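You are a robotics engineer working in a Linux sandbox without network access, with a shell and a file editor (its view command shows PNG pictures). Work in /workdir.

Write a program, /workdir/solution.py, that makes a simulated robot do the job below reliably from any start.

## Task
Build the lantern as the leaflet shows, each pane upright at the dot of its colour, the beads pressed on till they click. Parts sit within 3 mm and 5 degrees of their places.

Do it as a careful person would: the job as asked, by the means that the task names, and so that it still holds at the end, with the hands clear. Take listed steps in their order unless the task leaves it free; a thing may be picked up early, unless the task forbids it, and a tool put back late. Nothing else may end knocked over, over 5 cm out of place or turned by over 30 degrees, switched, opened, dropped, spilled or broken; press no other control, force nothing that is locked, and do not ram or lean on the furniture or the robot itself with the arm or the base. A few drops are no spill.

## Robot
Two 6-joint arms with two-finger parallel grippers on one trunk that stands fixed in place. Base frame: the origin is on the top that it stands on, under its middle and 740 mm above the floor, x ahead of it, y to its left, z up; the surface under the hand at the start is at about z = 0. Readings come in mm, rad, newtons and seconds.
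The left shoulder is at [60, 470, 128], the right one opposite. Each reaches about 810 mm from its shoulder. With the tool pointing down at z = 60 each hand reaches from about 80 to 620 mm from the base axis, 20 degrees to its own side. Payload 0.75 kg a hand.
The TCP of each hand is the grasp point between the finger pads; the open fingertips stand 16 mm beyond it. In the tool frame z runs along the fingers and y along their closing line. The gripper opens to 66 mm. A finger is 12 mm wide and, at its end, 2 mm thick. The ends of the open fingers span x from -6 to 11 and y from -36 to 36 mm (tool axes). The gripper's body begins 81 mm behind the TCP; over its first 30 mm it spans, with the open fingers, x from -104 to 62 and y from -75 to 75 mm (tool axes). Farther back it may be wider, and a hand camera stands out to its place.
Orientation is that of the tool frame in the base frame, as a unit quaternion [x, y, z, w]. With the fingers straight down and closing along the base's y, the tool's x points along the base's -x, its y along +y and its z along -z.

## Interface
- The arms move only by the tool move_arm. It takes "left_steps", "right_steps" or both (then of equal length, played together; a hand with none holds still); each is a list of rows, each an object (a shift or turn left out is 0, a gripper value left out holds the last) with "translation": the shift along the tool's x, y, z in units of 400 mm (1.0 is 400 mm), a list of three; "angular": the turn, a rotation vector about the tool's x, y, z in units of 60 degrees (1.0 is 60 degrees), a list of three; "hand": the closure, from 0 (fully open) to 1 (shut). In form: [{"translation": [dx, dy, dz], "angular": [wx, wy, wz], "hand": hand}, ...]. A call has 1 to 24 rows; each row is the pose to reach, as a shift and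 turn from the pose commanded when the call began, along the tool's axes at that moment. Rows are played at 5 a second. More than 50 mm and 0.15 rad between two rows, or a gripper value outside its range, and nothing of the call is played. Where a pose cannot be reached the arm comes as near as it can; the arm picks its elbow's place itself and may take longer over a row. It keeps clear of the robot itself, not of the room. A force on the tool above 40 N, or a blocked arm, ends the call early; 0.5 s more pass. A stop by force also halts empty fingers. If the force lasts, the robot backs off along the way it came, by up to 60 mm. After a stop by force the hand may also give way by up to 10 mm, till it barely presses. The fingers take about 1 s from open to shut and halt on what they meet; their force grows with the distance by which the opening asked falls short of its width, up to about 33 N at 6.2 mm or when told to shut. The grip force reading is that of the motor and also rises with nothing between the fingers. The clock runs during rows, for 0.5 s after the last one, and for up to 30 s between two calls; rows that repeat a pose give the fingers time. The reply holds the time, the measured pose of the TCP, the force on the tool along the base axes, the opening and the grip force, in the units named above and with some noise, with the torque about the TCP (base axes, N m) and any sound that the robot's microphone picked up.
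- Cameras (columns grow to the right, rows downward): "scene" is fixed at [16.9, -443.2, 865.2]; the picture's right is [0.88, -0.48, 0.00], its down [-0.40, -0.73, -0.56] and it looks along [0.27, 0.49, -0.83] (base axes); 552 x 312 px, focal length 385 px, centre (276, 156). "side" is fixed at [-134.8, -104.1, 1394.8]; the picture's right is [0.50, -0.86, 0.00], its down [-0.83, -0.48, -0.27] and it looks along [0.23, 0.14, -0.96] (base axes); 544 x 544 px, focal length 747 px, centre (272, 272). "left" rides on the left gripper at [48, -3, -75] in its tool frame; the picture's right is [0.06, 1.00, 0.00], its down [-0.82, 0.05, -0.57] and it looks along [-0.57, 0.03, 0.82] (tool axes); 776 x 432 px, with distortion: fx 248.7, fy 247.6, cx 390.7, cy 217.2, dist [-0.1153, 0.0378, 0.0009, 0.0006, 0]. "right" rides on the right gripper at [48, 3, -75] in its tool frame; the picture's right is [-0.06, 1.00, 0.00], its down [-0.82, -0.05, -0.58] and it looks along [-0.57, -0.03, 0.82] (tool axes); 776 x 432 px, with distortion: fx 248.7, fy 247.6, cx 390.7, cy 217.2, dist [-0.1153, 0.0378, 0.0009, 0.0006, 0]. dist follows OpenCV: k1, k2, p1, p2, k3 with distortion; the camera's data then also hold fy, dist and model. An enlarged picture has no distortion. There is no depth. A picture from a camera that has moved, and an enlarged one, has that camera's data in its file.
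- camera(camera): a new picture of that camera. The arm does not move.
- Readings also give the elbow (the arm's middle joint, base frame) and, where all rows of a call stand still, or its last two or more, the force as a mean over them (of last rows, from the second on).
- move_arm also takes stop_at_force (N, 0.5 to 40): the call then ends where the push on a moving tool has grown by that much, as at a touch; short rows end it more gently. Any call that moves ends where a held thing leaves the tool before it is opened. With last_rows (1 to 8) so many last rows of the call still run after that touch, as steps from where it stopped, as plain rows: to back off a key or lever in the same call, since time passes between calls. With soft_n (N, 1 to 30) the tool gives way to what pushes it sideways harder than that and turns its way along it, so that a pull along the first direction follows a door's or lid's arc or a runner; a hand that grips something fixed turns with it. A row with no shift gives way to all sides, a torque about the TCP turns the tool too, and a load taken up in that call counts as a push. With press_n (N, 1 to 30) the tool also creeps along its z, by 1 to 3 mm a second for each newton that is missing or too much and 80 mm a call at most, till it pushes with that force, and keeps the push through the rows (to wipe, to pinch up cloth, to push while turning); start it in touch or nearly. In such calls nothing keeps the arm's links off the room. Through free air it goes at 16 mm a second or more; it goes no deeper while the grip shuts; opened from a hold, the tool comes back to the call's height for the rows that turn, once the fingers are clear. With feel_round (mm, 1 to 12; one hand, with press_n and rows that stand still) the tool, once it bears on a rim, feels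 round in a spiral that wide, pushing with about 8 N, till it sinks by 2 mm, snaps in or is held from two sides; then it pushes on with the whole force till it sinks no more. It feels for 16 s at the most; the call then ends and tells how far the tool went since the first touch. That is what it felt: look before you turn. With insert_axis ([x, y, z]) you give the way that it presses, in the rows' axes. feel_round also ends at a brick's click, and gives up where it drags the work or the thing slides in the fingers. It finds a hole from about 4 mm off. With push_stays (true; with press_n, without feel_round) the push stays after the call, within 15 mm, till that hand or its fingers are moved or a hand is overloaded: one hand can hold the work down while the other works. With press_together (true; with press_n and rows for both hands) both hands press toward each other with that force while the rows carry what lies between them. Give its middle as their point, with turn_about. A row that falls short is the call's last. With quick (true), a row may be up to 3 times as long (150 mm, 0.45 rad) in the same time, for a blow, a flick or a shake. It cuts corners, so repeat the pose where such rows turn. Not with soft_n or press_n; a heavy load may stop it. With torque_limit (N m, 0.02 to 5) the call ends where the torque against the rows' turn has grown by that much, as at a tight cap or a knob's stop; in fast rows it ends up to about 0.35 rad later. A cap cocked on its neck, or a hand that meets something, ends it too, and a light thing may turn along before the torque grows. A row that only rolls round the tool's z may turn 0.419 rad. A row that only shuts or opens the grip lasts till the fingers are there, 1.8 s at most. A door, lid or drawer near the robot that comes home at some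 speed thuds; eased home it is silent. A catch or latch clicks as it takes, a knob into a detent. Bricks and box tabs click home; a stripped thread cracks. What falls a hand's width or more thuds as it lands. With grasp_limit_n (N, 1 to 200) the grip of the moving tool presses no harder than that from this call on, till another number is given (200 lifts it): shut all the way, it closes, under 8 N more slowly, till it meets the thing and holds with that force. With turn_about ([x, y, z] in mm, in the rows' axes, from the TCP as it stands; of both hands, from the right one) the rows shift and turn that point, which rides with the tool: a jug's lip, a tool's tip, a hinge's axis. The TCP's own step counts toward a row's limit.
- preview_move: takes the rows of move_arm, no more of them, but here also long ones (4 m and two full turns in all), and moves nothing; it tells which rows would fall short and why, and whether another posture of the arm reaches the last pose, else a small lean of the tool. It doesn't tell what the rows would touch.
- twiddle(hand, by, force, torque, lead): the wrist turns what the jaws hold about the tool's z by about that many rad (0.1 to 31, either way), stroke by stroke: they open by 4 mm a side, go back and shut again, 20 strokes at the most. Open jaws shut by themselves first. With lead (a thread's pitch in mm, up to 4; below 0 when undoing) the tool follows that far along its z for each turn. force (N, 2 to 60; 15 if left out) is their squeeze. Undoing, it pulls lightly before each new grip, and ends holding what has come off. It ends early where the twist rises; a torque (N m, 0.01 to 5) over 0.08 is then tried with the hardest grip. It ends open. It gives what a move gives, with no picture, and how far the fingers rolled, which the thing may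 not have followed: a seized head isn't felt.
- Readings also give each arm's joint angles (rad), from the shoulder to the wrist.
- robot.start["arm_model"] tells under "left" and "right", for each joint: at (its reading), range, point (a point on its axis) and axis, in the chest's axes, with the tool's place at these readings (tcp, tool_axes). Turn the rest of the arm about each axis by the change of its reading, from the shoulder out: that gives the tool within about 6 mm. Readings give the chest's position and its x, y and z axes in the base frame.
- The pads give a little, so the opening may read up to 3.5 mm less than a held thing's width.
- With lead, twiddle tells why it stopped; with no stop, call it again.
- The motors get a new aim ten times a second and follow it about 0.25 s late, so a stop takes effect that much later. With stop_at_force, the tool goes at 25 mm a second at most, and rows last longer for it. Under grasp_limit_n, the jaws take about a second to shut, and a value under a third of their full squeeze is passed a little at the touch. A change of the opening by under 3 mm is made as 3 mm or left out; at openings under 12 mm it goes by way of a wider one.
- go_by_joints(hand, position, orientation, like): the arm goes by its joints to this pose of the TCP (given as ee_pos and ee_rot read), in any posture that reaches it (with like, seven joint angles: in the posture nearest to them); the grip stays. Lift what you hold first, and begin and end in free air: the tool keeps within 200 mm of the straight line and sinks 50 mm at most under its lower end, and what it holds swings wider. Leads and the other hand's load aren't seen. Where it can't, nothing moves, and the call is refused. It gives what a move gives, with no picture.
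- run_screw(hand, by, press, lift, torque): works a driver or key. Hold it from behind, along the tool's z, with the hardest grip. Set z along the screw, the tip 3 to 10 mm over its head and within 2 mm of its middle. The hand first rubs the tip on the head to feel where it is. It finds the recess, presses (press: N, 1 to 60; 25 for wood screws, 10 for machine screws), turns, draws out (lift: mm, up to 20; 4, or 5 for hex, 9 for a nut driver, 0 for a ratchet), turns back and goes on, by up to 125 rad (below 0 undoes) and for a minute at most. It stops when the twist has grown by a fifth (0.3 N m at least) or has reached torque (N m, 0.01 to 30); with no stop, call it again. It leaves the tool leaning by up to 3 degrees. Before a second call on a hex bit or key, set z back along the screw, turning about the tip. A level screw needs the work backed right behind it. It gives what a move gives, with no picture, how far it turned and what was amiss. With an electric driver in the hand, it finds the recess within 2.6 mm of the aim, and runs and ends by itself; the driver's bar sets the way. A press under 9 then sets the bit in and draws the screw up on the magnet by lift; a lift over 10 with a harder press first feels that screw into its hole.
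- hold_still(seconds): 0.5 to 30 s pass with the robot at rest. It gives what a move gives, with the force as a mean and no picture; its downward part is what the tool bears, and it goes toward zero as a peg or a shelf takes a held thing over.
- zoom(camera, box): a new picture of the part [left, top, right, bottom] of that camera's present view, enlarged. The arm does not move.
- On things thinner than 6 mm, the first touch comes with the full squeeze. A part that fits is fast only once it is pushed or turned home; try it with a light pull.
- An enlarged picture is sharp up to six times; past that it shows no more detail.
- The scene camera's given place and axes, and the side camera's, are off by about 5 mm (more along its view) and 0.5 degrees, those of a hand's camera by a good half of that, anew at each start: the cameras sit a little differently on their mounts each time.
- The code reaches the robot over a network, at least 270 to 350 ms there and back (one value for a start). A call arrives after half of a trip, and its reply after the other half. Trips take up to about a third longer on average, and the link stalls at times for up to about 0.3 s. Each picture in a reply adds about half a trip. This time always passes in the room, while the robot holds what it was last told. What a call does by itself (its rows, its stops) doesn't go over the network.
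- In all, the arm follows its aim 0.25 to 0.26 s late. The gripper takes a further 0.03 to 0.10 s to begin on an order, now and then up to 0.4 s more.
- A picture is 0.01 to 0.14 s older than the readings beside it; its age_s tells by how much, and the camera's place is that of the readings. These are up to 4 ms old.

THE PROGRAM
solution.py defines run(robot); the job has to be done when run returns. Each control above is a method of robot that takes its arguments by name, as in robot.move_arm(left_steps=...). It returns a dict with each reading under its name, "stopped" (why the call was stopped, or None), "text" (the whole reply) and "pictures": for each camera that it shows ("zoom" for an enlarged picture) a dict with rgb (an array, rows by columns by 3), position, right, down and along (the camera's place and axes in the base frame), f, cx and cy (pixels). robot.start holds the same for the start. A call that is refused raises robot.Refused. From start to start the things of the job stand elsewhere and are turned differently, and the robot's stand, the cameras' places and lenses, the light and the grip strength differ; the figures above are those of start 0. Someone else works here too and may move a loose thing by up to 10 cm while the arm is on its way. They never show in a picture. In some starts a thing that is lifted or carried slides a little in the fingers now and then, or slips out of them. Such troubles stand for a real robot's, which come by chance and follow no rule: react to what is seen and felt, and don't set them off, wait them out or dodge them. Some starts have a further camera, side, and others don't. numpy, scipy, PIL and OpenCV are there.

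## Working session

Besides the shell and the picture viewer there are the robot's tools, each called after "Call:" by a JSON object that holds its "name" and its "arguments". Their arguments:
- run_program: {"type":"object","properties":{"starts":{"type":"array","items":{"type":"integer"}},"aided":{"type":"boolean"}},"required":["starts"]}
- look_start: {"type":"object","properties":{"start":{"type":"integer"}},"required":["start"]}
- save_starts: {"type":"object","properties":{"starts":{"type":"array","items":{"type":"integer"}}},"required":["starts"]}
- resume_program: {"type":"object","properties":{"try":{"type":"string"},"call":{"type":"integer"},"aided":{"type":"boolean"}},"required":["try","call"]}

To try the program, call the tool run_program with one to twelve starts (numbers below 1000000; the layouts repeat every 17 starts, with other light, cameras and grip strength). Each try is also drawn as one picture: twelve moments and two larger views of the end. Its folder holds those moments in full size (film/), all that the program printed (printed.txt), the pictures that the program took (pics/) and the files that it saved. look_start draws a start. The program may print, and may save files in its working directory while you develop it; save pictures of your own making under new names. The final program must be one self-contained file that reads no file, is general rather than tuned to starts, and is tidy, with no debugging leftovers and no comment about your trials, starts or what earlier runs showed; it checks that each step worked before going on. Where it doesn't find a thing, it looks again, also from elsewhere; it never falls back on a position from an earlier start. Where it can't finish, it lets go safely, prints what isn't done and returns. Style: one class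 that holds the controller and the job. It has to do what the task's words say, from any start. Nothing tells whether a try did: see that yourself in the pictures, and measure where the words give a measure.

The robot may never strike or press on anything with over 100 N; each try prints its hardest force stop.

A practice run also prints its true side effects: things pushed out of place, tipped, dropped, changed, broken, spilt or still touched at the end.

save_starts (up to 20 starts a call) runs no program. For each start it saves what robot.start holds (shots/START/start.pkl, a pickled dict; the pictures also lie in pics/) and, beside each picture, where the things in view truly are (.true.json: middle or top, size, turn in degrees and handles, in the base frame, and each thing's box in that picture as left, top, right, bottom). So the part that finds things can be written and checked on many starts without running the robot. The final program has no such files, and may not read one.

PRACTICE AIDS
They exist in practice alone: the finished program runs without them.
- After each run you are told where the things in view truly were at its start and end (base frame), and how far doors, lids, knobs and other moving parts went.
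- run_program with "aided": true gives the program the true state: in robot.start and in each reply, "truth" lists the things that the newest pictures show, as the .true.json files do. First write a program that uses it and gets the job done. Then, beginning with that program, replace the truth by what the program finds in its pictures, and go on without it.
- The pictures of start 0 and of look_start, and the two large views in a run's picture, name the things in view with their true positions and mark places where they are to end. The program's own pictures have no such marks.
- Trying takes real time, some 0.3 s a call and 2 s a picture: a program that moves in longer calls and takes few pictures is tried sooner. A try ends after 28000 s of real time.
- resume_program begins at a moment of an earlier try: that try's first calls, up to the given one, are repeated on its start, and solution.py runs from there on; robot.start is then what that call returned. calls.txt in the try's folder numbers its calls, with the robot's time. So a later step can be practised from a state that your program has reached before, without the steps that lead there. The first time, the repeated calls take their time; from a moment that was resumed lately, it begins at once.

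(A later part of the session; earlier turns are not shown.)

```bash
cd /workdir && sed -n 1,400p src/f_job.py
```

```text
from e_body import *
#<<<

# ---------------------------------------------------------------- the job

ROOM = 25.0         # kept round the arm and its load on the way
BACK = 55.0         # how far behind a grip the hand starts
HOVER = 140.0       # the height of a part's foot when it is brought over the base
LIFT = 35.0         # how far a part goes straight up from the table
FLAT = np.array([1, 1, 0, 0, 0, 1.0])                   # the play of a thing that stands on the table
FINEST = 3.5        # pixels to a mm, at most, in an enlarged picture
VIEW_PLAY = np.array([1.0] * 3 + [0.3 * DEG] * 3)
PANE_PLAY = np.array([1.5, 1.5, 0, 0, 1.5 * DEG, 0])    # in its slot of the block
STOCK = {"leaflet": 1, "block": 1, "roof": 1, "post": 4, "light": 1, "bead": 4}
LEAST = {"light": 0.45, "post": 0.5, "pane": 0.5, "roof": 0.5, "bead": 0.25}
# How high above its seat a part's foot comes free of what it slides on or into.
ENTRY = {"light": 5.0, "post": ROD_TIP - DECK, "pane": POST_TOP - DECK, "roof": ROD_TIP - POST_TOP, "bead": ROD_TIP - ROOF_TOP}
# How far above its seat a part may be let go.
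LOOSE = {"light": 2.7, "post": 8.0, "pane": 8.0, "roof": 4.0, "bead": 4.0}


def play_of(length, angle):
    return np.array([length] * 3 + [angle * DEG] * 3)


def new_thing(kind, form, local, parent=None):
    return SimpleNamespace(kind=kind, hold=kind, shape=form, local=local, parent=parent, colour=None, seated=False, likeness=1.0, misses=0)


def corners(thing, tools=None):
    boxes = thing.shape.boxes
    return apply(pose_of(thing, tools), skin([(boxes[:, 0].min(axis=0), boxes[:, 1].max(axis=0))], 999))


class Lantern:
    """Drives both arms, keeps track of the parts and puts them together."""

    def __init__(self, robot):
        self.robot, self.reply = robot, robot.start
        self.lenses = {name: robot.start["pictures"][name] for name in HANDS + ("scene",)}
        self.balance = {name: table_grey(lens) for name, lens in self.lenses.items()}
        self.nominal = {hand: nominal_arm(robot.start, hand) for hand in HANDS}
        for hand, arm in self.nominal.items():
            arm.camera = inv(self.reading(hand)) @ camera_pose(self.lenses[hand])
        self.arms = {hand: corrected_arm(self.nominal[hand], 0 * ERROR_PLAY) for hand in HANDS}
        self.drives = {hand: SimpleNamespace() for hand in HANDS}
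        for hand in HANDS:
            self.lose_aim(hand)
        self.fixtures = np.vstack([MAST] + [FOOT + (*arm.root[:2, 3], 0) for arm in self.nominal.values()])
        self.fixture_cloud = skin(self.fixtures, 14)
        self.floor = 260.0      # nothing goes lower till the table has been looked over
        self.scene, self.base, self.dots, self.table = [], None, {}, None
        self.snaps, self.troubles = 0, (RuntimeError, robot.Refused)
        self.barred = {hand: [] for hand in HANDS}
        self.rng = np.random.default_rng(0)

    # ------------------------------------------------------------ readings

    def call(self, control, **arguments):
        """Uses one of the robot's controls, and counts the snaps that are heard."""
        reply = getattr(self.robot, control)(**arguments)
        self.snaps += bool(re.search("heard:.*(snap|click)", reply["text"]))
        return reply

    def reading(self, hand):
        pose = shift(*self.reply[hand + "_ee_pos"])
        pose[:3, :3] = Rotation.from_quat(self.reply[hand + "_ee_rot"]).as_matrix()
        return pose

    def angles(self, hand):
        return arm_angles(self.nominal[hand], self.reading(hand)) + self.arms[hand].offsets

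    def tool(self, hand):
        return tool_pose(self.arms[hand], self.angles(hand))

    def tools(self):
        return {hand: self.tool(hand) for hand in HANDS}

    def gap(self, hand):
        return self.reply[hand + "_finger_gap"]

    def load(self, hand):
        return next((thing for thing in self.scene if thing.parent == hand), None)

    # ------------------------------------------------------------ moving

    def lose_aim(self, hand):
        """Goes on from the reading, where the pose that the robot aims at isn't known."""
        vars(self.drives[hand]).update(aim=self.reading(hand), goal=self.angles(hand), lead=-sag(self.angles(hand)),
                                       slack=np.zeros(6), known=False)

    def correct(self, hand, by):
        """Takes an arm's angles to be by so much larger than they were thought to be."""
        self.arms[hand].offsets = self.arms[hand].offsets + by
        self.drives[hand].goal = self.drives[hand].goal + by

    def renew_aim(self, hand):
        """Gives the robot a known pose to aim at."""
        drive = self.drives[hand]
        angles = self.angles(hand)
        pose = tool_pose(self.nominal[hand], angles + sag(angles) - self.arms[hand].offsets)
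        try:
            self.reply = self.call("go_by_joints", hand=hand, position=pose[:3, 3].tolist(), like=self.reply[hand + "_joint angles"],
                                   orientation=Rotation.from_matrix(pose[:3, :3]).as_quat().tolist())
        except self.robot.Refused:
            return
        self.lose_aim(hand)
        if not self.reply["stopped"]:
            drive.aim, drive.known, drive.lead = pose, True, np.zeros(6)

    def play(self, hand, path, gap=None, push=0.0):
        """Sends an arm through these angles, each a little ahead for friction, and by push. Returns
        whether it went all the way."""
        drive, aims = self.drives[hand], [self.drives[hand].aim]
        if not np.isfinite(path).all():
            raise RuntimeError("a pose is out of reach")
        for angles in path:
            drive.slack = np.clip(drive.slack + 6 * (angles - drive.goal), -FRICTION, FRICTION)
            drive.goal = angles
            ahead = angles + sag(angles) + drive.lead + drive.slack + push
            aims.extend(between(aims[-1], tool_pose(self.nominal[hand], ahead - self.arms[hand].offsets), 48, 340))
        closure = {} if gap is None else {"hand": 1 - gap / OPEN}
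        for first in range(1, len(aims), 24):
            moves = [untwist(inv(drive.aim) @ aim) for aim in aims[first:first + 24]]
            rows = [{"translation": (move[:3] / 400).tolist(), "angular": (move[3:] / (60 * DEG)).tolist(), **closure} for move in moves]
            self.reply = self.call("move_arm", **{hand + "_steps": rows})
            drive.aim = aims[first + len(rows) - 1]
            if "out of reach" in self.reply["text"]:
                self.barred[hand].append(drive.goal)
            if "out of reach" in self.reply["text"] or self.reply["stopped"]:
                self.lose_aim(hand)
                return False
        return True

    def set_gap(self, hand, gap):
        self.play(hand, [self.drives[hand].goal] * 2, gap)

    def slide(self, hand, pose, step=8.0, push=0.0):
        """Moves the tool in a straight line, by so many mm a row."""
        arm = self.arms[hand]
        poses = between(tool_pose(arm, self.drives[hand].goal), pose, step)
        path = arm_angles(arm, np.concatenate([poses, poses[-1:]]))
        if np.abs(np.diff(np.vstack([self.drives[hand].goal, path]), axis=0)).max() > 0.5:
            raise RuntimeError("the wrist is at its end")
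        return self.play(hand, path, push=push)

    def make_up(self, hand, pose, share=0.8):
        """Makes up, in later moves, for a share of what the tool is short of a pose. Returns that."""
        drive, short = self.drives[hand], np.clip(arm_angles(self.arms[hand], pose) - self.angles(hand), -0.02, 0.02)
        drive.lead = np.clip(drive.lead + share * np.nan_to_num(short), -0.04, 0.04)
        return short

    def settle(self, hand, pose, within, tries):
        """Moves the tool to a pose nearby, and makes up for what it falls short till the pads are
        within so many mm. Returns whether nothing held it back."""
        drive, going = self.drives[hand], self.slide(hand, pose)
        for _ in range(tries):
            if not going or np.abs(apply(self.tool(hand) - pose, (0, 0, PAD))).max() < within:
                break
            drive.slack = np.clip(drive.slack + 4 * self.make_up(hand, pose, 0.7), -FRICTION, FRICTION)
            going = self.play(hand, [drive.goal] * 2)
        return going and np.abs(apply(self.tool(hand) - pose, (0, 0, PAD))).max() < within + 3

    def travel(self, hand, goal, gap=None):
        """Takes an arm to a posture by a free way."""
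        drive = self.drives[hand]
        if not np.isfinite(goal).all():
            raise RuntimeError("a pose is out of reach")
        self.correct(hand, self.arms[hand].usual - self.arms[hand].offsets)
        if not drive.known and self.clearance(hand, self.angles(hand)[None])[0] > 12:
            self.renew_aim(hand)
        for stop in self.route(hand, goal):
            drive.lead = drive.lead * (not drive.known)
            speed = 0.75 if self.load(hand) else 1.0
            poses = tool_pose(self.arms[hand], np.linspace(drive.goal, stop, 9))
            steps = np.array([untwist(move) for move in inv(poses[:-1]) @ poses[1:]])
            count = int(8 * max(np.linalg.norm(steps[:, :3], axis=1).max() / 36, np.linalg.norm(steps[:, 3:], axis=1).max() / 0.11) / speed) + 1
            parts = np.r_[np.arange(1, count + 1) / count, 1][:, None]
            if not self.play(hand, drive.goal + parts * (stop - drive.goal), gap):
                raise RuntimeError(f"the {hand} arm was stopped on its way")
            if span(self.angles(hand), stop) > 30:
                self.lose_aim(hand)
                self.barred[hand].append(stop)
                raise RuntimeError(f"the {hand} arm didn't get where it was sent")

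    def park(self, hand):
        x, y = self.arms[hand].root[:2, 3]
        goal = arm_angles(self.arms[hand], shift(x + 230, y, 350) @ turn(Y, np.pi))
        if span(self.angles(hand), goal) > 30:
            self.travel(hand, goal)

    # ------------------------------------------------------------ keeping clear

    def arm_points(self, hand, angles, gap=None):
        """Points over an arm and its gripper: as it is, with its load, or empty and open by gap."""
        frames, load = arm_frames(self.arms[hand], angles), self.load(hand)
        parts = list(zip(frames, link_points(round(self.gap(hand) if gap is None else gap))))
        if load and gap is None:
            parts.append((frames[2] @ load.local, load.shape.cloud))
        return np.concatenate([apply(pose, points) for pose, points in parts], axis=-2)

    def obstacles(self, hand, ignore=None, other_arm=True):
        """Search trees of the things and of the other arm, each with the extra room that it needs."""
        things = [t for t in self.scene if t.parent not in HANDS and t is not ignore]
        clouds = [(np.vstack([self.fixture_cloud] + [apply(pose_of(t), t.shape.cloud) for t in things]), 0.0)]
        if other_arm:
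            clouds.append((self.arm_points(OTHER[hand], self.angles(OTHER[hand])), 25.0))
        return [(cKDTree(cloud), extra) for cloud, extra in clouds]

    def clearance(self, hand, angles, gap=None, obstacles=None):
        """How near an arm comes to anything in each of these postures, up to a little over ROOM."""
        points, back = self.arm_points(hand, angles, gap), inv(tool_pose(self.arms[hand], angles))
        links = sum(len(part) for part in link_points(0)[:2])
        room = np.minimum(points[:, links:, 2].min(axis=1) - self.floor, ROOM + 10)
        for tree, extra in obstacles or self.obstacles(hand):
            distances, numbers = tree.query(points, distance_upper_bound=ROOM + 10 + extra)
            nearest = np.take_along_axis(numbers, np.argpartition(distances, 50)[:, :50], axis=1) % tree.n
            inner = box_distance(apply(back, tree.data[nearest]), gripper_boxes(self.gap(hand) if gap is None else gap))
            room = np.minimum(room, np.minimum(distances.min(axis=1), inner) - extra)
        return room

    def allowed(self, hand, angles, spare):
        """Which postures have this much comfort and lie away from those that the arm has failed at."""
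        fine = comfort(self.arms[hand], angles) > spare
        for barred in self.barred[hand]:
            fine &= span(angles, barred) > 45
        return fine

    def route(self, hand, goal, room=ROOM):
        """The stops of a short way to a posture that leaves this much room, or else a little less."""
        arm, obstacles = self.arms[hand], self.obstacles(hand)
        ends = np.array([self.drives[hand].goal, goal])
        at_ends = self.clearance(hand, ends, obstacles=obstacles)

        def free(a, b):
            way = np.linspace(a, b, int(span(a, b) / 22) + 3)[1:-1]
            need = np.minimum((at_ends - 2 + room / 200 * span(way[:, None], ends)).min(axis=1), room)
            return all(np.all(self.clearance(hand, way[i::3], obstacles=obstacles) > need[i::3]) for i in range(min(3, len(way))))

        if free(*ends):
            return ends[1:]
        poses = tool_pose(arm, ends)
        near = [arm_angles(arm, moved) for far in (60, 130, 220) for moved in (shift(z=far) @ poses, poses @ shift(z=-far))]
        near += [ends + (0, rise, 0, 0, 0, 0) for rise in (0.15, 0.3, 0.5)]
        mixed = ends[0] + self.rng.uniform(0, 1, (60, 6)) * (ends[1] - ends[0]) + self.rng.normal((0, 0.35, 0, 0, 0, 0), 0.25, (60, 6))
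        stops = np.vstack(near + [mixed])
        stops = stops[self.allowed(hand, stops, 0)]
        stops = np.vstack([ends, stops[self.clearance(hand, stops, obstacles=obstacles) > room]])
        lengths, tried = span(stops[:, None], stops) + 120, set()
        lengths[0, 1] = lengths[1, 0] = np.inf
        for _ in range(150):
            before, way = dijkstra(lengths, indices=1, return_predecessors=True)[1], [0]
            while way[-1] not in (1, -9999):
                way.append(before[way[-1]])
            if way[-1] != 1:
                break
            for leg in zip(way, way[1:]):
                if leg not in tried and not free(*stops[list(leg)]):
                    lengths[leg] = lengths[leg[::-1]] = np.inf
                    break
                tried.add(leg)
            else:
                return stops[way[1:]]
        if room > 10:
            return self.route(hand, goal, 0.6 * room)
        self.barred[hand].append(goal)
        raise RuntimeError(f"the {hand} arm finds no free way")

    # ------------------------------------------------------------ looking

    def snap(self, camera, points=None):
        """An enlarged picture round these points, or of the whole view, with the arms' readings."""
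        lens = self.lenses[camera]
        size = np.array(lens["rgb"].shape[1::-1])
        low, high = 0 * size, size
        if points is not None:
            pose = self.tool(camera) @ self.arms[camera].camera if camera in HANDS else camera_pose(lens)
            pixels = project(SimpleNamespace(pose=pose, focal=lens["f"], centre=(lens["cx"], lens["cy"])), points).clip(0, size)
            least = max(1 / 6, lens["f"] / FINEST / np.linalg.norm(points.mean(axis=0) - pose[:3, 3]))
            half = size * np.clip(np.max((np.ptp(pixels, axis=0) * 1.1 + 8) / size), min(least, 1), 1) / 2
            middle = np.clip((pixels.min(axis=0) + pixels.max(axis=0)) / 2, half, size - half)
            low, high = middle - half, middle + half
        picture = self.call("zoom", camera=camera, box=np.r_[low, high].clip(0, np.tile(size, 2)).tolist())["pictures"]["zoom"]
        read = {hand: self.reading(hand) for hand in HANDS}
        if camera in HANDS:
            read[camera] = camera_pose(picture) @ inv(self.nominal[camera].camera)
        return SimpleNamespace(camera=camera, picture=picture, gaps={hand: self.gap(hand) for hand in HANDS},
                               angles={hand: arm_angles(self.nominal[hand], read[hand]) for hand in HANDS})

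    def view(self, shot):
        """A picture placed by what is now known of the arms."""
        view = make_view(shot.picture, self.balance[shot.camera], shot.camera)
        view.robot = [(np.eye(4), self.fixtures)]
        for hand, arm in self.arms.items():
            solids = arm_solids(arm, shot.angles[hand] + arm.offsets, shot.gaps[hand])
            view.tools[hand] = solids[2][0]
            if hand == shot.camera:
                view.pose, solids = view.tools[hand] @ arm.camera, [(view.tools[hand], solids[2][1][:-1])]
            view.robot += solids
        return view

    def look(self, camera, points=None):
        return self.view(self.snap(camera, points))

    def viewpoints(self, hand, points, elevations, distances, rolls=(-70, -35, 0, 35, 70), aside=22, ignore=None):
        """Postures from which a hand's camera looks at some points, with the directions of sight
        and the share of the points that nothing hides."""
        arm, middle = self.arms[hand], points.mean(axis=0)
        bearing, elevation, distance = (part.ravel() for part in np.meshgrid(np.arange(0, 360, 15) * DEG, np.array(elevations) * DEG, distances))
        eyes = shift(*middle) @ turn(Z, bearing) @ turn(Y, QUARTER + elevation) @ shift(z=-distance)
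        poses = eyes[:, None] @ turn(Z, np.array(rolls) * DEG) @ turn(Y, aside * DEG) @ shift(*-arm.camera[:3, 3])
        angles = arm_angles(arm, poses)
        fine = self.allowed(hand, angles, 0.1) & (poses[..., 2, 3] > self.floor + ROOM) & (poses[..., 0, 3] > 0)
        tools, other = self.tools(), OTHER[hand]
        solids = [(np.eye(4), self.fixtures)] + arm_solids(self.arms[other], self.angles(other), self.gap(other))
        solids += [(pose_of(t, tools), t.shape.boxes) for t in self.scene if t is not ignore]
        shown = np.zeros(len(eyes))
        for i in np.flatnonzero(fine.any(axis=1)):
            shown[i] = 1 - np.any([hidden(points, eyes[i, :3, 3], *solid, own=True) for solid in solids], axis=0).mean()
        rows = np.nonzero(fine)[0]
        return angles[fine], eyes[rows, :3, 2], shown[rows]

    def best_free(self, hand, angles, merits):
        """The number of the best of these postures that is free."""
        obstacles = self.obstacles(hand)
        order = np.argsort(span(angles, self.angles(hand)) / 5000 - merits)
        for first in range(0, len(order), 20):
            few = order[first:first + 20]
            few = few[self.clearance(hand, angles[few], obstacles=obstacles) > ROOM]
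            if len(few):
                return few[0]
        raise RuntimeError(f"the {hand} camera finds no place to look from")

    def go_best(self, hand, angles, merits, tries=3):
        """Takes an arm to the best of these postures that it can get to, and returns that."""
        best = angles[self.best_free(hand, angles, merits)]
        try:
            self.travel(hand, best, None if self.load(hand) else OPEN)
        except RuntimeError:
            if tries == 1 or self.reply["stopped"]:
                raise
            return self.go_best(hand, angles, merits - 9 * (span(angles, best) < 120), tries - 1)
        return best

    def locate(self, thing, views, play, least=0.3):
        """Fits a thing to some views. If it isn't there, it stays as it was and False is returned."""
        before, scene = thing.local, [t for t in self.scene if t is not thing] + [thing]
        gain, shares = fit(views, loose(thing, play), scene, (1, 0.33))
        if len(views) > 1:
            shares = refine(views, [loose(thing, play / 3)] + [loose(view, VIEW_PLAY) for view in views], scene)
        share, count = shares[id(thing)]
        if gain < 0.2 or share < least or count < 15:
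            thing.local = before
        return thing.local is not before

    # ------------------------------------------------------------ getting to know the table

    def look_over(self, hand, wide=0.0):
        """Pictures of a hand's side of the table from high above."""
        side, shots = np.sign(self.arms[hand].root[1, 3]), []
        for x, y in ((400, 420), (145, 220), (380, 30)):
            points = oblong(60, 60, 0, np.array([x, side * y]) + self.rng.uniform(-wide, wide, 2))
            angles, sights, shown = self.viewpoints(hand, points, (50, 65, 80), (470, 540), range(-180, 180, 30), aside=12)
            with contextlib.suppress(RuntimeError):
                self.go_best(hand, angles, shown - sights[:, 2] + self.rng.uniform(0, wide / 300, len(shown)))
            shots.append(self.snap(hand))
        self.park(hand)
        return shots

    def find_base(self, shots):
        """The base's rough pose, from the picture that shows it best."""
        found = []
        for view in map(self.view, shots):
            base = new_thing("base", base_shape(), next(likely_places([view], base_shape(), {}, [])))
            gain, shares = fit([view], loose(base, FLAT * play_of(10, 7)), [base], (1, 0.4))
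            share, count = shares[id(base)]
            found.append((gain * share * min(count, 100), base))
        return max(found, key=lambda pair: pair[0])[1]

    def look_at_base(self, hand, shots):
        """Close pictures of the base from several sides. Two of the whole view are added to shots."""
        points = corners(self.base)
        angles, _, shown = self.viewpoints(hand, points, (30, 42, 55, 70, 82), (300, 360, 430, 520), ignore=self.base)
        far = np.linalg.norm(tool_pose(self.arms[hand], angles)[:, :3, 3] - points.mean(axis=0), axis=1)
        visited, close = [self.angles(hand)], []
        for count in range(8):
            novelty = np.min([np.linalg.norm((angles - old) * (2, 1.5, 1.5, 1, 1, 0.5), axis=1) for old in visited], axis=0)
            visited.append(self.go_best(hand, angles, np.minimum(novelty, 1.5) + 3 * shown - far / 500))
            close.append(self.snap(hand, points + 0.35 * (points - points.mean(axis=0))))
            if count % 4 == 0:
                shots.append(self.snap(hand))
        self.park(hand)
        return close

    def sight_base(self, shot, play):
        """A picture's view, moved within a play till it shows the base where that stands; or None."""
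        view, scene = self.view(shot), [self.base]
        view.robot = []
        for scale in (1, np.array([1, 1, 1, 0.3, 0.3, 0.5])):
            seek([view], loose(view, play * scale), scene, things=scene)
```

```bash
cd /workdir && sed -n 400,730p src/f_job.py
```

```text
            seek([view], loose(view, play * scale), scene, things=scene)
        return view if refine([view], [loose(view, play_of(12, 6))], scene, scene)[id(self.base)][0] > 0.55 else None

    def adopt(self, errors):
        for hand in HANDS:
            self.drives[hand].goal = self.drives[hand].goal + errors[hand][:6] - self.arms[hand].offsets
            self.arms[hand] = corrected_arm(self.nominal[hand], errors[hand])

    def calibrate(self, close):
        """Finds out from close pictures of the base how it and the arms truly stand, and the colours
        of its dots. Returns whether that worked."""
        for play, limit in ((play_of(8, 3.2), 30), (play_of(4, 1), 1.5), (play_of(2, 0.5), 1.5)):
            pairs = [(shot, view) for shot in close if (view := self.sight_base(shot, play))]
            if min(sum(shot.camera == hand for shot, _ in pairs) for hand in HANDS) < 4:
                self.adopt(dict.fromkeys(HANDS, 0 * ERROR_PLAY))
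                return False
            dots = apply(self.base.local, circle(DOT_OUT, DECK, count=4))
            sightings = [(shot.camera, shot.angles[shot.camera], inv(view.pose) @ self.base.local) for shot, view in pairs]
            errors, self.base.local, misses = solve_errors(self.nominal, sightings, self.base.local)
            self.adopt(errors)
            close = [shot for shot in close if not any(shot is other and miss > limit for (other, _), miss in zip(pairs, misses))]
        colours = np.array([sum(sample(colour_map(view, colour), project(view, dots)[None])[0] for _, view in pairs) for colour in PANE_COLOURS])
        self.dots = dict(zip(PANE_COLOURS, max(itertools.permutations(range(4)), key=lambda order: colours[range(4), order].sum())))
        return True

    def try_out(self, kind, pose, views):
        """A thing fitted to the views from a rough pose, with how much it looks like its kind."""
        thing = new_thing(kind, SHAPES[kind](), pose)
        play = FLAT * play_of(4 + thing.shape.boxes[0, 1, 0] / 20, 8 if thing.shape.symmetry < 24 else 0)
        gain, shares = fit(views, loose(thing, play), self.scene + [thing], (1, 0.5))
        share, points = shares[id(thing)]
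        thing.likeness = gain * share * points / (points + 40)
        return thing

    def find(self, kind, count, views, known):
        """Adds to the scene what looks like this kind of thing, till that many clearly do."""
        found = []
        for pose in itertools.islice(likely_places(views, SHAPES[kind](), known, self.scene), 2 * count + 3):
            starts = [pose @ turn(Z, angle * DEG) for angle in ((0, 30, 60) if kind == "post" else (0,))]
            thing = max((self.try_out(kind, start, views) for start in starts), key=lambda t: t.likeness)
            apart = min(np.linalg.norm((pose_of(t) - thing.local)[:2, 3]) for t in self.scene if t.parent not in HANDS)
            if thing.likeness > 0.08 and apart > 17:
                self.scene.append(thing)
                found.append(thing)
            if sum(t.likeness > 0.22 for t in found) >= count:
                break
        return found

    def find_fallen(self, views, known):
        """Adds the posts that clearly lie on their sides, each with its top toward the nearer
        shoulder. Returns how many there are."""
        for count, pose in enumerate(likely_places(views, fallen_post_shape(), known, self.scene)):
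            shoulder = min(apply(inv(pose), [arm.root[:3, 3] for arm in self.arms.values()]), key=np.linalg.norm)
            post = self.try_out("post", pose @ shift(z=12) @ turn(Y, np.copysign(QUARTER, shoulder[X])) @ shift(z=-45), views)
            if post.likeness < 0.25:
                return count
            self.scene.append(post)

    def find_panes(self, block, colours, views):
        """Adds the panes of these colours that stand in the block."""
        fits = {}
        for colour, slot in itertools.product(colours, SLOTS):
            pane = new_thing("pane", pane_shape(colour), shift(slot, 0, 6) @ turn(Z, QUARTER), block)
            pane.colour, pane.likeness = colour, seek(views, loose(pane, PANE_PLAY), [block, pane])
            fits[colour, slot] = pane
        choices = [[fits[pair] for pair in zip(colours, slots)] for slots in itertools.permutations(SLOTS, len(colours))]
        self.scene += [pane for pane in max(choices, key=lambda panes: sum(p.likeness for p in panes)) if pane.likeness > 0.12]

    def take_stock(self, views):
        """Finds what stands on the table. Returns whether all parts are there."""
        self.scene = [t for t in self.scene if rides_on(t, self.base) or t.parent in HANDS]
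        taken, known = [t.colour or t.kind for t in self.scene], {}
        for kind, count in STOCK.items():
            count -= taken.count(kind)
            if count > 0 and kind == "post":
                count -= self.find_fallen(views, known)
            if count > 0:
                found = self.find(kind, count, views, known)
                if kind == "block" and found:
                    self.find_panes(max(found, key=lambda t: t.likeness), [c for c in PANE_COLOURS if c not in taken], views)
        names = [t.colour or t.kind for t in self.scene]
        return all(names.count(name) >= STOCK.get(name, 1) for name in PANE_COLOURS + ("roof", "post", "light", "bead"))

    def follow_base(self, views):
        """Finds the base again, with what is on it, wherever it has got to."""
        base, built = self.base, [t for t in self.scene if rides_on(t, self.base)]
        signs = [(weight / (2 if t.kind == "post" else 1), colour, apply(inv(base.local) @ pose_of(t), points))
                 for t in built for weight, colour, points in t.shape.signs if weight > 0 or t.kind in ("base", "roof")]
        places = likely_places(views, SimpleNamespace(signs=signs, symmetry=4, boxes=base.shape.boxes), {}, [])
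        before, found = base.local, []
        for base.local in [before] + list(itertools.islice(places, 3)):
            found.append((fit(views, loose(base, FLAT * play_of(8, 6)), built, (1, 0.35))[0], base.local))
        poses = max(found, key=lambda pair: pair[0])[1] @ turn(Z, np.arange(4) * QUARTER)
        dots = circle(DOT_OUT, DECK, count=4)
        merits = [0.1 * np.trace(inv(before) @ pose)
                  + sum(sample(colour_map(view, colour), project(view, apply(pose, dots[[side]]))[None]).item() / 255
                        for view in views for colour, side in self.dots.items()) for pose in poses]
        base.local = poses[np.argmax(merits)]

    def look_round(self, wide):
        """Pictures of the whole table."""
        for hand in HANDS:
            self.park(hand)
        return [self.snap("scene")] + [shot for hand in HANDS for shot in self.look_over(hand, wide)]

    def settle_views(self, shots):
        """The views of some pictures. The fixed camera's is the first, and is set right by the base."""
        views = [self.view(shot) for shot in shots]
        seek(views[:1], loose(views[0], play_of(6, 0.5)), self.scene, things=[self.base])
        return views

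    def look_again(self):
        """Finds everything anew, from other places each time, till no part is missing."""
        shots = []
        for wide in (30, 70, 110):
            shots = self.look_round(wide) + shots[1:7]
            self.follow_base([self.view(shot) for shot in shots[1:]])
            if self.take_stock(self.settle_views(shots)):
                return

    def survey(self):
        """Gets to know the arms and the table."""
        for hand in HANDS:
            self.play(hand, np.linspace(self.angles(hand), self.angles(hand) + (0, 0.3, 0, 0, 0, 0), 8))
        for wide in (0, 60, 120):
            shots = self.look_round(wide)
            self.base = self.find_base(shots)
            self.scene = [self.base]
            if self.calibrate([shot for hand in HANDS for shot in self.look_at_base(hand, shots)]):
                break
        else:
            raise RuntimeError("the base wasn't seen well enough")
        if not self.take_stock(self.settle_views(shots)):
            self.look_again()
        self.floor = 0.0
        self.table = np.float32([pose_of(t)[:2, 3] for t in self.scene if t.likeness > 0.22] + [arm.root[:2, 3] for arm in self.arms.values()])

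    # ------------------------------------------------------------ choosing grips

    def hold_costs(self, hand, thing, pose, grips, rise, gap, wanted=True):
        """What it costs a hand to hold a thing at a pose, for each way round and each grip. It is
        infinite where the hand can't move in along its fingers or carry the thing up by rise. A
        single grip is one that is made already, and needs less to spare."""
        tools = pose @ ways_round(thing.kind)[:, None] @ grips
        angles = arm_angles(self.arms[hand], np.stack([tools, tools @ shift(z=-BACK), shift(z=rise) @ tools]))
        spare, margin = comfort(self.arms[hand], angles).min(axis=0), 1.0 if len(grips) > 1 else 0.1
        fine = self.allowed(hand, angles, 0.04 * margin).all(axis=0) & (np.abs(angles - angles[0]).max(axis=(0, 3)) < 1) & wanted
        costs = np.full(fine.shape, np.inf)
        if fine.any():
            obstacles = self.obstacles(hand, thing, other_arm=False)
            room = np.min([self.clearance(hand, stage[fine], gap, obstacles) for stage in angles[:2]], axis=0)
            cost = (7 / np.maximum(room, 3)) ** 2 + 0.12 / np.maximum(spare[fine], 0.04) + np.abs(angles[0, fine, 3]) / 4
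            costs[fine] = np.where(room > 2 * margin, cost, np.inf)
        return costs

    def seat_costs(self, hand, thing, seat, grips, wanted=True):
        """The costs of holding a thing at its seat, and of the other hand being too near to watch."""
        pose = shift(z=LOOSE[thing.kind] * (0.5 if len(grips) > 1 else 1)) @ self.base.local @ seat
        cramped = np.linalg.norm((self.base.local - self.arms[OTHER[hand]].root)[:2, 3]) < 330
        return 14 * cramped + self.hold_costs(hand, thing, pose, grips, HOVER - pose[2, 3], GRIPS[thing.hold].width + 14, wanted)

    def rise(self, thing):
        """How far a thing must go straight up to come free."""
        return HOVER - thing.local[2, 3] if thing.parent is self.base else LIFT

    def table_costs(self, hand, thing, pose, grips, wanted=True):
        return self.hold_costs(hand, thing, pose, grips, self.rise(thing), GRIPS[thing.hold].opening, wanted)

    def free_spots(self, thing):
        """Poses on the table with room for a thing, those that suit both arms best first."""
        spots = np.array(list(itertools.product(range(60, 460, 20), range(-300, 301, 20))), float)
        spots = spots[[cv2.pointPolygonTest(cv2.convexHull(self.table), spot, False) >= 0 for spot in spots]]
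        cloud = self.obstacles(HANDS[0], thing, other_arm=False)[0][0].data
        room = cKDTree(cloud[cloud[:, 2] < 150, :2]).query(spots)[0] - np.linalg.norm(thing.shape.boxes[0, 1, :2])
        far = np.max([np.linalg.norm(spots - arm.root[:2, 3], axis=1) for arm in self.arms.values()], axis=0)
        merits = np.where(room > 14, np.minimum(room, 70) - far / 2.5, -np.inf)
        while np.isfinite(merits.max()):
            spot = spots[merits.argmax()]
            merits[np.linalg.norm(spots - spot, axis=1) < 45] = -np.inf
            for angle in (0, 25, -25) if thing.shape.symmetry < 24 else (0,):
                yield shift(*spot) @ turn(Z, angle * DEG)

    def relays(self, hand, thing, grips, costs, ends):
        """Ways to go on by setting a thing down, for either hand to take it anew."""
        new_grips = grip_poses(thing.hold)[0]
        for spot in itertools.islice(self.free_spots(thing), 24):
            put = costs + self.table_costs(hand, thing, spot, grips, np.isfinite(costs)).min(axis=0)
            if np.isfinite(put.min()):
                on = min((self.table_costs(taker, thing, spot, new_grips, np.isfinite(end)) + end).min() for taker, end in ends.items())
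                if np.isfinite(on):
                    yield SimpleNamespace(cost=put.min() + on + 6, grip=put.argmin(), spot=spot, taking=None)

    def handovers(self, hand, thing, grips, costs, ends):
        """Ways to go on by passing a pane to the other hand in the air, to and fro if need be."""
        taker, gap = OTHER[hand], GRIPS["pane"].opening
        for _ in range(4):
            ends = {h: np.minimum(ends[h], 10 + (usual_passing_costs() + np.tile(ends[OTHER[h]], 2)).min(axis=1)) for h in HANDS}
        sums = costs[:, None] + (passing_costs(grips) if len(grips) == 1 else usual_passing_costs()) + np.tile(ends[taker], 2)
        x, y, z, yaw, roll = (part.ravel() for part in np.meshgrid(
            (180, 260, 340), (-120, 0, 120), (220, 290), np.arange(0, 360, 20) * DEG, np.arange(-60, 61, 20) * DEG))
        spots = shift(x, y, z) @ turn(Z, yaw) @ turn(Y, roll)
        for pair in np.argsort(sums, axis=None)[:np.isfinite(sums).sum()]:
            give, take = np.unravel_index(pair, sums.shape)
            angles = {h: arm_angles(self.arms[h], np.stack([spots @ grip, spots @ grip @ shift(z=-BACK)]))
                      for h, grip in ((hand, grips[give]), (taker, pane_takings()[take]))}
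            spare = np.min([np.minimum(comfort(self.arms[h], a), 0.6) - np.abs(a[..., 3]) / 10 for h, a in angles.items()], axis=(0, 1))
            for i in np.argsort(-spare)[:min(4, np.sum(spare > 0.05))]:
                room = min(self.clearance(h, a[:, i], gap, self.obstacles(h, thing, other_arm=False)).min() for h, a in angles.items())
                if room > ROOM and all(self.allowed(h, a[:, i], 0).all() for h, a in angles.items()):
                    yield SimpleNamespace(cost=sums[give, take] + 0.3 / spare[i], grip=give, spot=spots[i], taking=pane_takings()[take])
                    break

    def way_on(self, hand, thing, grips, costs, seat):
        """Which of these grips, at these costs so far, gets a thing to its seat best. The answer
        holds the spot where the thing changes grip on its way, if it must."""
        direct = costs + self.seat_costs(hand, thing, seat, grips, np.isfinite(costs)).min(axis=0)
        ways = [SimpleNamespace(cost=direct.min() + 30 * (thing.misses > 1), grip=direct.argmin(), spot=None)]
        if ways[0].cost > 12 and np.isfinite(costs.min()):
            new_grips, extras = grip_poses(thing.hold)
            ends = {taker: extras + self.seat_costs(taker, thing, seat, new_grips).min(axis=0) for taker in HANDS}
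            ways += itertools.islice((self.handovers if thing.kind == "pane" else self.relays)(hand, thing, grips, costs, ends), 4)
        return min(ways, key=lambda way: way.cost)

    def choose(self, things, seat):
        """The thing, the hand and the grip to begin with."""
        grips, extras = grip_poses(things[0].hold)
        ends = {hand: self.seat_costs(hand, things[0], seat, grips).min(axis=0) for hand in HANDS}
        starts = [(thing, hand, extras + self.table_costs(hand, thing, pose_of(thing), grips)) for thing in things for hand in HANDS]
        starts.sort(key=lambda start: min((start[2] + ends[start[1]]).min(), start[2].min() + 12))
        for thing, hand, costs in starts:
            way = self.way_on(hand, thing, grips, costs.min(axis=0), seat)
            if np.isfinite(way.cost):
                return thing, hand, ways_round(thing.kind)[costs[:, way.grip].argmin()] @ grips[way.grip]
        if things[0].hold == "light":
            things[0].hold = "flame"
            return self.choose(things[:1], seat)
        raise RuntimeError(f"no hand can bring a {things[0].kind} to its place")

    def steps(self):
        """What goes where on the base, in the leaflet's order."""
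        rods = np.array(CORNERS) * PITCH
        steps = [("light", None, shift(z=DECK))] + [("post", None, shift(*rod, DECK)) for rod in rods]
        steps += [("pane", colour, turn(Z, self.dots[colour] * QUARTER) @ shift(PITCH, 0, DECK) @ turn(Z, QUARTER)) for colour in PANE_COLOURS]
        steps += [("roof", None, shift(z=POST_TOP))] + [("bead", None, shift(*rod, ROOF_TOP)) for rod in rods]
        return [SimpleNamespace(kind=kind, colour=colour, seat=seat, thing=None, hand=None) for kind, colour, seat in steps]

    # ------------------------------------------------------------ taking and setting down

    def go_to(self, hand, pose, gap=None):
        self.travel(hand, arm_angles(self.arms[hand], pose), gap)

    def holds(self, hand, thing):
        return -4.5 < self.gap(hand) - GRIPS[thing.hold].width < 3 and self.gap(hand) > 0.6

    def close_on(self, hand, thing, grip):
        """Moves in along the fingers and shuts them on a thing."""
        pose = pose_of(thing, self.tools())
        there = self.settle(hand, pose @ grip @ shift(z=-28), 2.5, 2) and self.settle(hand, pose @ grip, 1.2, 4)
        if there:
            self.set_gap(hand, 0)
        if not (there and self.holds(hand, thing)):
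            self.set_gap(hand, GRIPS[thing.hold].opening)
            self.slide(hand, self.tool(hand) @ shift(z=-BACK))
            raise RuntimeError(f"the fingers missed the {thing.kind}")
        thing.parent, thing.local, thing.misses = hand, inv(self.tool(hand)) @ pose, 0
        thing.local[1, 3] = 0.0
        thing.gripped = thing.local

    def take(self, hand, thing, grip):
        """Picks a thing up from the table, the block or the base."""
        self.park(OTHER[hand])
        self.set_gap(hand, GRIPS[thing.hold].opening)
        self.go_to(hand, pose_of(thing) @ grip @ shift(z=-BACK))
        stand, rise = thing.parent or thing, self.rise(thing)
        views = [self.look(hand, np.vstack([corners(stand), corners(thing)]) + self.rng.normal(0, 8, (16, 3)))]
        if stand is self.base:
            found = self.measure(thing, views, (1, 0.4))
        else:
            stand.local = shift(z=-corners(stand)[:, 2].min()) @ stand.local
            found = self.locate(stand, views, np.array([3, 3, 0.6, 0, 0, 5 * DEG * (stand.shape.symmetry < 24)]))
            found |= stand is not thing and self.locate(thing, views, PANE_PLAY * (1, 0.3, 0, 0, 1, 0))
        if not found:
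            raise RuntimeError(f"the {thing.kind} isn't where it was")
        self.close_on(hand, thing, grip)
        self.slide(hand, shift(z=rise) @ self.tool(hand))

    def let_go(self, hand, parent):
        """Opens the fingers a little and draws them back. The load then rides on parent."""
        thing, tool = self.load(hand), self.tool(hand)
        thing.local = (inv(pose_of(parent)) if parent else np.eye(4)) @ tool @ thing.local
        thing.parent = parent
        self.set_gap(hand, GRIPS[thing.hold].width + 14)
        self.slide(hand, tool @ shift(z=-BACK))

    def watch(self, hand, thing, points, along=None):
        """Views of a thing and of these points: from a hand's own camera, and from the other hand's
        in two directions. That one then stays, looking along a line if one is given."""
        watcher, outer = OTHER[hand], corners(thing, self.tools())
        shown = np.vstack([points, outer] + [outer + part * (outer.mean(axis=0) - outer) for part in (0.35, 0.65)])
        angles, sights, share = self.viewpoints(watcher, shown, (20, 30, 42), (260, 340, 430, 520), range(-60, 61, 30))
        if len(angles) < 40 or thing.misses > 2:
            angles, sights, share = self.viewpoints(watcher, shown, (20, 32, 44, 56), (200, 260, 340, 460), range(-160, 180, 40))
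        far = np.linalg.norm(tool_pose(self.arms[watcher], angles)[:, :3, 3] - shown.mean(axis=0), axis=1)
        merits, level = 3 * share - far / 1500 + self.rng.uniform(0, 0.4 * thing.misses, len(far)), unit(sights[:, :2])
        crossing = 1.2 * np.abs(level[:, None, 0] * level[:, 1] - level[:, None, 1] * level[:, 0])
        extras = 0.7 * (merits + crossing).max(axis=1, initial=0) if along is None else 1.5 * np.minimum(np.abs(level @ along[:2]), 0.93)
        self.go_best(watcher, angles, merits + crossing[self.best_free(watcher, angles, merits + extras)])
        views = [self.look(watcher, shown)]
        self.go_best(watcher, angles, merits + extras)
        return views + [self.look(watcher, shown), self.look(hand, shown)]

    def measure(self, thing, views, widths, doubt=1.0):
        """Fits a part, the hand that holds it and the base to some views, after searches of these
        widths. With less than full doubt, the part is held closer to what is known of its grip.
        Returns whether the part and the base were found."""
        hand, scene, before = thing.parent, self.scene, [t.local for t in self.scene]
        own = [view for view in views if view.camera == hand]
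        base, part, wrists = loose(self.base, FLAT * play_of(2, 1.5)), loose(thing, play_of(2, 1.5)), []
        eyes = [loose(view, VIEW_PLAY) for view in views if view.camera != hand]
        if own:
            arm = self.arms[hand]
            angles = arm_angles(arm, own[0].tools[hand])
            usual, now = tool_pose(arm, np.array([angles + arm.usual - arm.offsets, angles])) @ shift(z=-WRIST)
            wrists = [loose(hand, play_of(1, 0.5), inv(usual) @ now)]
            turns = np.array([1.5, 3, 1.5]) * DEG * (0.3 if thing.kind == "bead" else 1)
            part = loose(thing, np.r_[2.5, 1, 2.5, turns] * doubt, thing.local @ inv(thing.gripped))
        for width in widths:
            seek(views, base, scene, width)
            for eye in eyes:
                seek([eye.subject], eye, scene, width, [self.base])
            for wrist in wrists:
```

```bash
cd /workdir && sed -n 730,1040p src/f_job.py
```

```text
            for wrist in wrists:
                seek(own, part, scene, width / doubt)
                seek(views, wrist, scene, width, [self.base, thing])
            seek(views, part, scene, width / doubt)
        posts = [loose(t, np.eye(6)[5] * 2 * DEG, shift(*-t.local[:3, 3]) @ t.local)
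                 for t in scene if t.seated and t.kind == "post" and t is not thing]
        shares = refine(views, [part, base] + eyes + wrists + posts, scene, firm=0.25)
        built = np.array([shares[id(t)] for t in scene if rides_on(t, self.base)])
        if shares[id(thing)][0] < LEAST[thing.kind] or built[:, 0] @ built[:, 1] <= 0.4 * built[:, 1].sum():
            for other, local in zip(scene, before):
                other.local = local
            return False
        if own:
            self.correct(hand, arm_angles(arm, own[0].tools[hand]) - angles)
            thing.gripped = thing.local if doubt == 1 else thing.gripped
        return True

    def marks(self):
        """Points that show where the base is."""
        return apply(self.base.local, np.vstack([oblong(PITCH, PITCH, ROD_TIP), oblong(50, 50, DECK)]))

    def mouth(self, seat, thing):
        """Points round the place where a part enters its seat."""
        return apply(self.base.local @ seat, oblong(*thing.shape.boxes[0, 1, :2], ENTRY[thing.kind] + 2))

    def line_up(self, hand, seat):
        """Brings a hand's load over its seat and measures both. Returns the seat, turned as suits."""
        thing = self.load(hand)
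        grip = inv(thing.local)
        seat = seat @ ways_round(thing.kind)[self.seat_costs(hand, thing, seat, grip[None])[:, 0].argmin()]
        hover = shift(z=HOVER - seat[2, 3]) @ self.base.local @ seat @ grip
        if not span(arm_angles(self.arms[hand], hover), self.angles(hand)) < 30:
            self.park(OTHER[hand])
            self.go_to(hand, hover)
        along = (self.base.local @ seat)[:3, 0] if thing.kind == "pane" else None
        views = self.watch(hand, thing, np.vstack([self.marks()] + 2 * [self.mouth(seat, thing)]), along)
        if not (self.measure(thing, views, (1, 0.4)) or self.measure(thing, views, (3, 1, 0.4))):
            raise RuntimeError(f"the {thing.kind} or the base isn't where it should be")
        return seat

    def groove_line(self, seat):
        """How a pane's seat is off its place for the way that its posts have turned on their rods."""
        posts = [t.local for t in self.scene if t.seated and t.kind == "post"]
        offsets = []
        for side in (-1, 1):
            post = min(posts, key=lambda pose: np.linalg.norm(pose[:3, 3] - apply(seat, (side * PITCH, 0, 0))))
            offsets.append(-side * 9.7 * np.clip(post[1, 0], -0.07, 0.07))
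        return shift(y=np.mean(offsets)) @ turn(Z, (offsets[1] - offsets[0]) / 65)

    def over(self, hand, seat, height):
        """The tool's pose that puts its load so high above a seat."""
        thing = self.load(hand)
        seat = seat @ self.groove_line(seat) if thing.kind == "pane" else seat
        return shift(z=height) @ self.base.local @ seat @ inv(thing.local)

    def look_close(self, hand, seat):
        """Measures a hand's load and its seat anew, from where the cameras are. Returns whether it could."""
        thing = self.load(hand)
        shown = np.vstack(self.mouth(seat, thing) + skin([box(16, 16, -25, 30)], 99)[:, None])
        views = [self.look(OTHER[hand], shown), self.look(hand, np.vstack([corners(self.base), corners(thing, self.tools())]))]
        return self.measure(thing, views, (0.5,), 0.25) or self.measure(thing, views, (1.5, 0.5))

    def poise(self, hand, seat, height):
        """Lowers a load to a height above its seat till it stands true there. Each time it first
        swings a little aside, so that the joints come the same way and miss by the same. Returns
        whether nothing stopped it."""
        thing, pose = self.load(hand), self.over(hand, seat, height)
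        marks = apply(thing.local, oblong(*thing.shape.boxes[0, 1, :2] / 2, 0))
        path = arm_angles(self.arms[hand], shift(z=np.array([6, 7, 7, 6, 4, 2, 0, 0])) @ pose)
        path[1:3] += (0.005, 0, 0, 0.005, 0, 0.008)
        for count in range(6):
            if not self.play(hand, path):
                return False
            miss = np.linalg.norm(apply(self.tool(hand) - pose, marks) * (1, 1, 0.4), axis=1).max()
            self.note(hand, seat, f"poise {miss:.1f}")
            if miss < 0.6 + 0.12 * count:
                break
            self.make_up(hand, pose, 0.8 if miss > 2.5 else 0.35)
        return True

    def sink(self, hand, pose, foot, end, most, stride):
        """Lowers the tool by strides to a height above a pose, or till something snaps. Where it
        sticks, it pushes straight down at its point foot, harder each time, with so many N at most.
        Returns the height that it got to."""
        arm, drive, snaps, force = self.arms[hand], self.drives[hand], self.snaps, 0
        height = self.tool(hand)[2, 3] - pose[2, 3]
        while height > end + 1.2 and force <= most and self.snaps == snaps:
            aim = height - 1.5 if force else max(height - stride, end - 1.5)
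            drive.goal = arm_angles(arm, shift(z=height) @ pose)
            going = self.slide(hand, shift(z=aim) @ pose, min(stride / 3, 2.5), force * push_lead(arm, drive.goal, foot))
            before, height = height, self.tool(hand)[2, 3] - pose[2, 3]
            self.note(hand, pose, f"sink {aim:.1f} {force}", foot)
            if not going:
                return height
            if abs(height - aim) < 2.5:
                self.make_up(hand, shift(z=height) @ pose, 0.3)
            force = 0 if height < before - min(stride / 2 + force / 10, 3) else force + 5
        self.play(hand, [arm_angles(arm, shift(z=height) @ pose)] * 2)
        return height

    def lower(self, hand, seat, end, most, stride=4):
        return self.sink(hand, self.over(hand, seat, 0), self.load(hand).local[:3, 3], end, most, stride)

    def enter(self, hand, seat):
        """Gets a load started into its seat, by light touches in and round its middle. Returns
        whether it is."""
        thing, snaps, phase = self.load(hand), self.snaps, self.rng.uniform(0, 2 * np.pi)
        entry = ENTRY[thing.kind]
        inside = entry - min(3.5, 0.45 * entry)
        self.slide(hand, self.over(hand, seat, entry + 10), 4)
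        for count in range(5):
            aim = seat @ shift(*apply(turn(Z, phase + count * QUARTER), (1.3 * (count > 0), 0, 0)))
            if not (self.look_close(hand, seat) and self.poise(hand, aim, entry + 2.5)):
                return False
            if self.lower(hand, aim, max(entry - 6, 0), 10 if thing.kind == "bead" else 5) < inside or self.snaps > snaps:
                if self.snaps > snaps or not self.look_close(hand, seat):
                    return self.snaps > snaps
                x, y, z = apply(self.tool(hand) - self.over(hand, seat, 0), thing.local[:3, 3])
                if z < inside + 0.5 and np.hypot(x, y) < 4:
                    return True
            self.slide(hand, self.over(hand, aim, entry + 8), 3)
        return False

    def push_home(self, hand, seat):
        """Gets a load into its seat from above. Returns whether it may be let go."""
        thing, snaps = self.load(hand), self.snaps
        if not self.enter(hand, seat):
            return False
        if thing.kind == "bead":
            if self.snaps == snaps:
                self.lower(hand, seat, -5.5, 30)
            return True
        height = self.lower(hand, seat, 1.0, 15, 12)
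        return height < LOOSE[thing.kind] and self.lower(hand, seat, min(height, 2) - 2, 0) < LOOSE[thing.kind]

    def insert(self, hand, step):
        """Puts a hand's load into its seat and lets go, or else lifts it out again."""
        thing, seat = self.load(hand), self.line_up(hand, step.seat)
        step.snaps, top = self.snaps, self.tool(hand)[2, 3]
        try:
            if self.push_home(hand, seat) or not self.holds(hand, thing):
                step.thing, step.hand, step.seat, thing.seated = thing, hand, seat, True
                self.let_go(hand, self.base)
        finally:
            if self.load(hand):
                thing.misses += 1
                self.slide(hand, shift(z=top - self.tool(hand)[2, 3]) @ self.tool(hand), 4)

    def press_top(self, hand, bead):
        """Presses a bead that sits on its rod with the shut fingers, which lean as when they held it."""
        pose, tips = pose_of(bead) @ inv(bead.gripped), np.array([(x, bead.gripped[1, 3], 16) for x in (-4, 5)])
        tip = tips[apply(pose, tips)[:, 2].argmin()]
        pose = shift(*apply(pose_of(bead), (0, 0, 18)) - apply(pose, tip)) @ pose
        self.set_gap(hand, 0)
        self.go_to(hand, shift(z=35) @ pose)
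        if self.settle(hand, shift(z=6) @ pose, 1.5, 4):
            self.sink(hand, pose, tip, -12, 35, 4)
        self.slide(hand, shift(z=35) @ pose)

    def inspect(self, step):
        """Finds a part that has been let go at its seat, from new places if need be."""
        thing = step.thing
        for attempt in range(3):
            if attempt == 2:
                self.look_again()
            thing.local, points = step.seat, self.marks()
            shown = np.vstack([points, corners(thing)])
            views = self.watch(step.hand, thing, points) if attempt else [self.look(hand, shown) for hand in HANDS]
            if self.measure(thing, views, (1 + attempt, 0.4)):
                return
        self.scene, step.thing = [t for t in self.scene if t is not thing], None
        raise RuntimeError(f"the {thing.kind} isn't seen at its place")

    def check(self, step):
        """Whether a part that has been let go sits right. A bead that hasn't snapped is pressed."""
        thing = step.thing
        for presses in range(4):
            self.inspect(step)
            middle = thing.shape.boxes[0].mean(axis=0)
            off, lean = apply(thing.local - step.seat, middle), np.linalg.norm(thing.local[:2, 2])
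            snapped = thing.kind == "bead" and self.snaps > step.snaps
            self.note(None, None, f"check {off} {lean / DEG:.1f} {snapped}")
            if not snapped and (np.hypot(*off[:2]) > 3 or off[2] > 3 + 3 * (thing.kind == "bead") or lean > 6 * DEG):
                step.thing, thing.seated = None, False
                return False
            if thing.kind != "bead" or snapped or (presses > 1 and off[2] < 1):
                thing.local = shift(*step.seat[:3, 3]) if thing.kind == "post" else step.seat
                return True
            self.press_top(step.hand, thing)
        raise RuntimeError("a bead doesn't snap on")

    def set_down(self, hand, spot):
        """Stands a hand's load on the table."""
        thing = self.load(hand)
        grip = inv(thing.local)
        spot = spot @ ways_round(thing.kind)[self.table_costs(hand, thing, spot, grip[None])[:, 0].argmin()]
        self.park(OTHER[hand])
        self.go_to(hand, shift(z=LIFT) @ spot @ grip)
        self.slide(hand, shift(z=-2) @ spot @ grip, 4)
        self.let_go(hand, None)
        thing.local = shift(*thing.local[:2, 3]) @ turn(Z, np.arctan2(*thing.local[1::-1, 0]))

    def hand_over(self, hand, spot, taking):
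        """Passes a hand's load to the other one."""
        thing, taker = self.load(hand), OTHER[hand]
        self.park(taker)
        self.go_to(hand, spot @ inv(thing.local))
        views = self.watch(hand, thing, np.zeros((0, 3)), spot[:3, Y])
        if not self.locate(thing, views, play_of(2.5, 2.5)):
            raise RuntimeError(f"the {thing.kind} isn't seen in the hand")
        self.set_gap(taker, GRIPS[thing.hold].opening)
        self.go_to(taker, pose_of(thing, self.tools()) @ taking @ shift(z=-BACK))
        self.locate(thing, [self.look(taker, corners(thing, self.tools()))], play_of(1, 0.5))
        self.close_on(taker, thing, taking)
        self.set_gap(hand, GRIPS[thing.hold].opening)
        self.slide(hand, self.tool(hand) @ shift(z=-BACK))

    def fetch(self, step):
        """Picks up a part for a step. Returns the hand that holds it."""
        alike = [t for t in self.scene if t.kind == step.kind and t.colour == step.colour]
        spare = sorted((t for t in alike if not t.seated), key=lambda t: -t.likeness)
        spare = [t for t in spare if t.parent is self.base] or spare[:STOCK.get(step.kind, 1) - sum(t.seated for t in alike)]
        if not spare:
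            raise RuntimeError(f"a {step.kind} is missing")
        thing, hand, grip = self.choose(spare, step.seat)
        self.take(hand, thing, grip)
        return hand

    def advance(self, step):
        """Takes a part one stage nearer to its seat."""
        hand = next((hand for hand in HANDS if self.load(hand)), None) or self.fetch(step)
        thing = self.load(hand)
        if not self.holds(hand, thing):
            raise RuntimeError(f"the {thing.kind} has left the fingers")
        way = self.way_on(hand, thing, inv(thing.local)[None], np.zeros(1), step.seat)
        if not np.isfinite(way.cost):
            raise RuntimeError(f"the {thing.kind} can't be brought to its place as it is held")
        if way.spot is None:
            self.insert(hand, step)
        elif way.taking is None:
            self.set_down(hand, way.spot)
        else:
            self.hand_over(hand, way.spot, way.taking)

    def recover(self):
        """After trouble: forgets what has left the fingers, and looks where everything is."""
        for hand in HANDS:
            if self.load(hand):
                self.load(hand).misses += 1
                self.set_gap(hand, 0)
                if not self.holds(hand, self.load(hand)):
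                    self.scene = [t for t in self.scene if t.parent != hand]
        self.look_again()

    def do(self, step):
        """Gets one part into its seat and makes sure of it."""
        troubles, lost = 0, False
        for _ in range(16):
            try:
                if lost:
                    self.recover()
                lost = False
                if step.thing is None:
                    self.advance(step)
                if step.thing is not None and self.check(step):
                    return
            except self.troubles as trouble:
                troubles, lost = troubles + 1, True
                if troubles > 6:
                    raise
                print(f"Looking again, as {trouble}.")
        raise RuntimeError(f"the {step.kind} doesn't go into its place")

    def clear(self, hand):
        """Sets down what a hand still holds, and takes the hand away."""
        thing = self.load(hand)
        if thing and self.holds(hand, thing):
            for spot in self.free_spots(thing):
                if np.isfinite(self.table_costs(hand, thing, spot, inv(thing.local)[None]).min()):
                    self.set_down(hand, spot)
                    break
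            else:
                print(f"The {hand} hand finds no room to set the {thing.kind} down.")
        self.park(hand)

    def build(self):
        """Does the whole job, or as much of it as can be done."""
        left = None
        try:
            self.survey()
            left = self.steps()
            while left:
                self.do(left[0])
                left.pop(0)
            print("The lantern is built.")
        except self.troubles as trouble:
            parts = ", ".join(" ".join(filter(None, (step.colour, step.kind))) for step in left) if left else "all parts"
            print(f"Stopped, as {trouble}. Not fitted: {parts}.")
        for hand in sorted(HANDS, key=lambda hand: self.load(hand) is None):
            try:
                self.clear(hand)
            except self.troubles as trouble:
                print(f"The {hand} hand stays where it is, as {trouble}.")


def run(robot):
    Lantern(robot).build()
```

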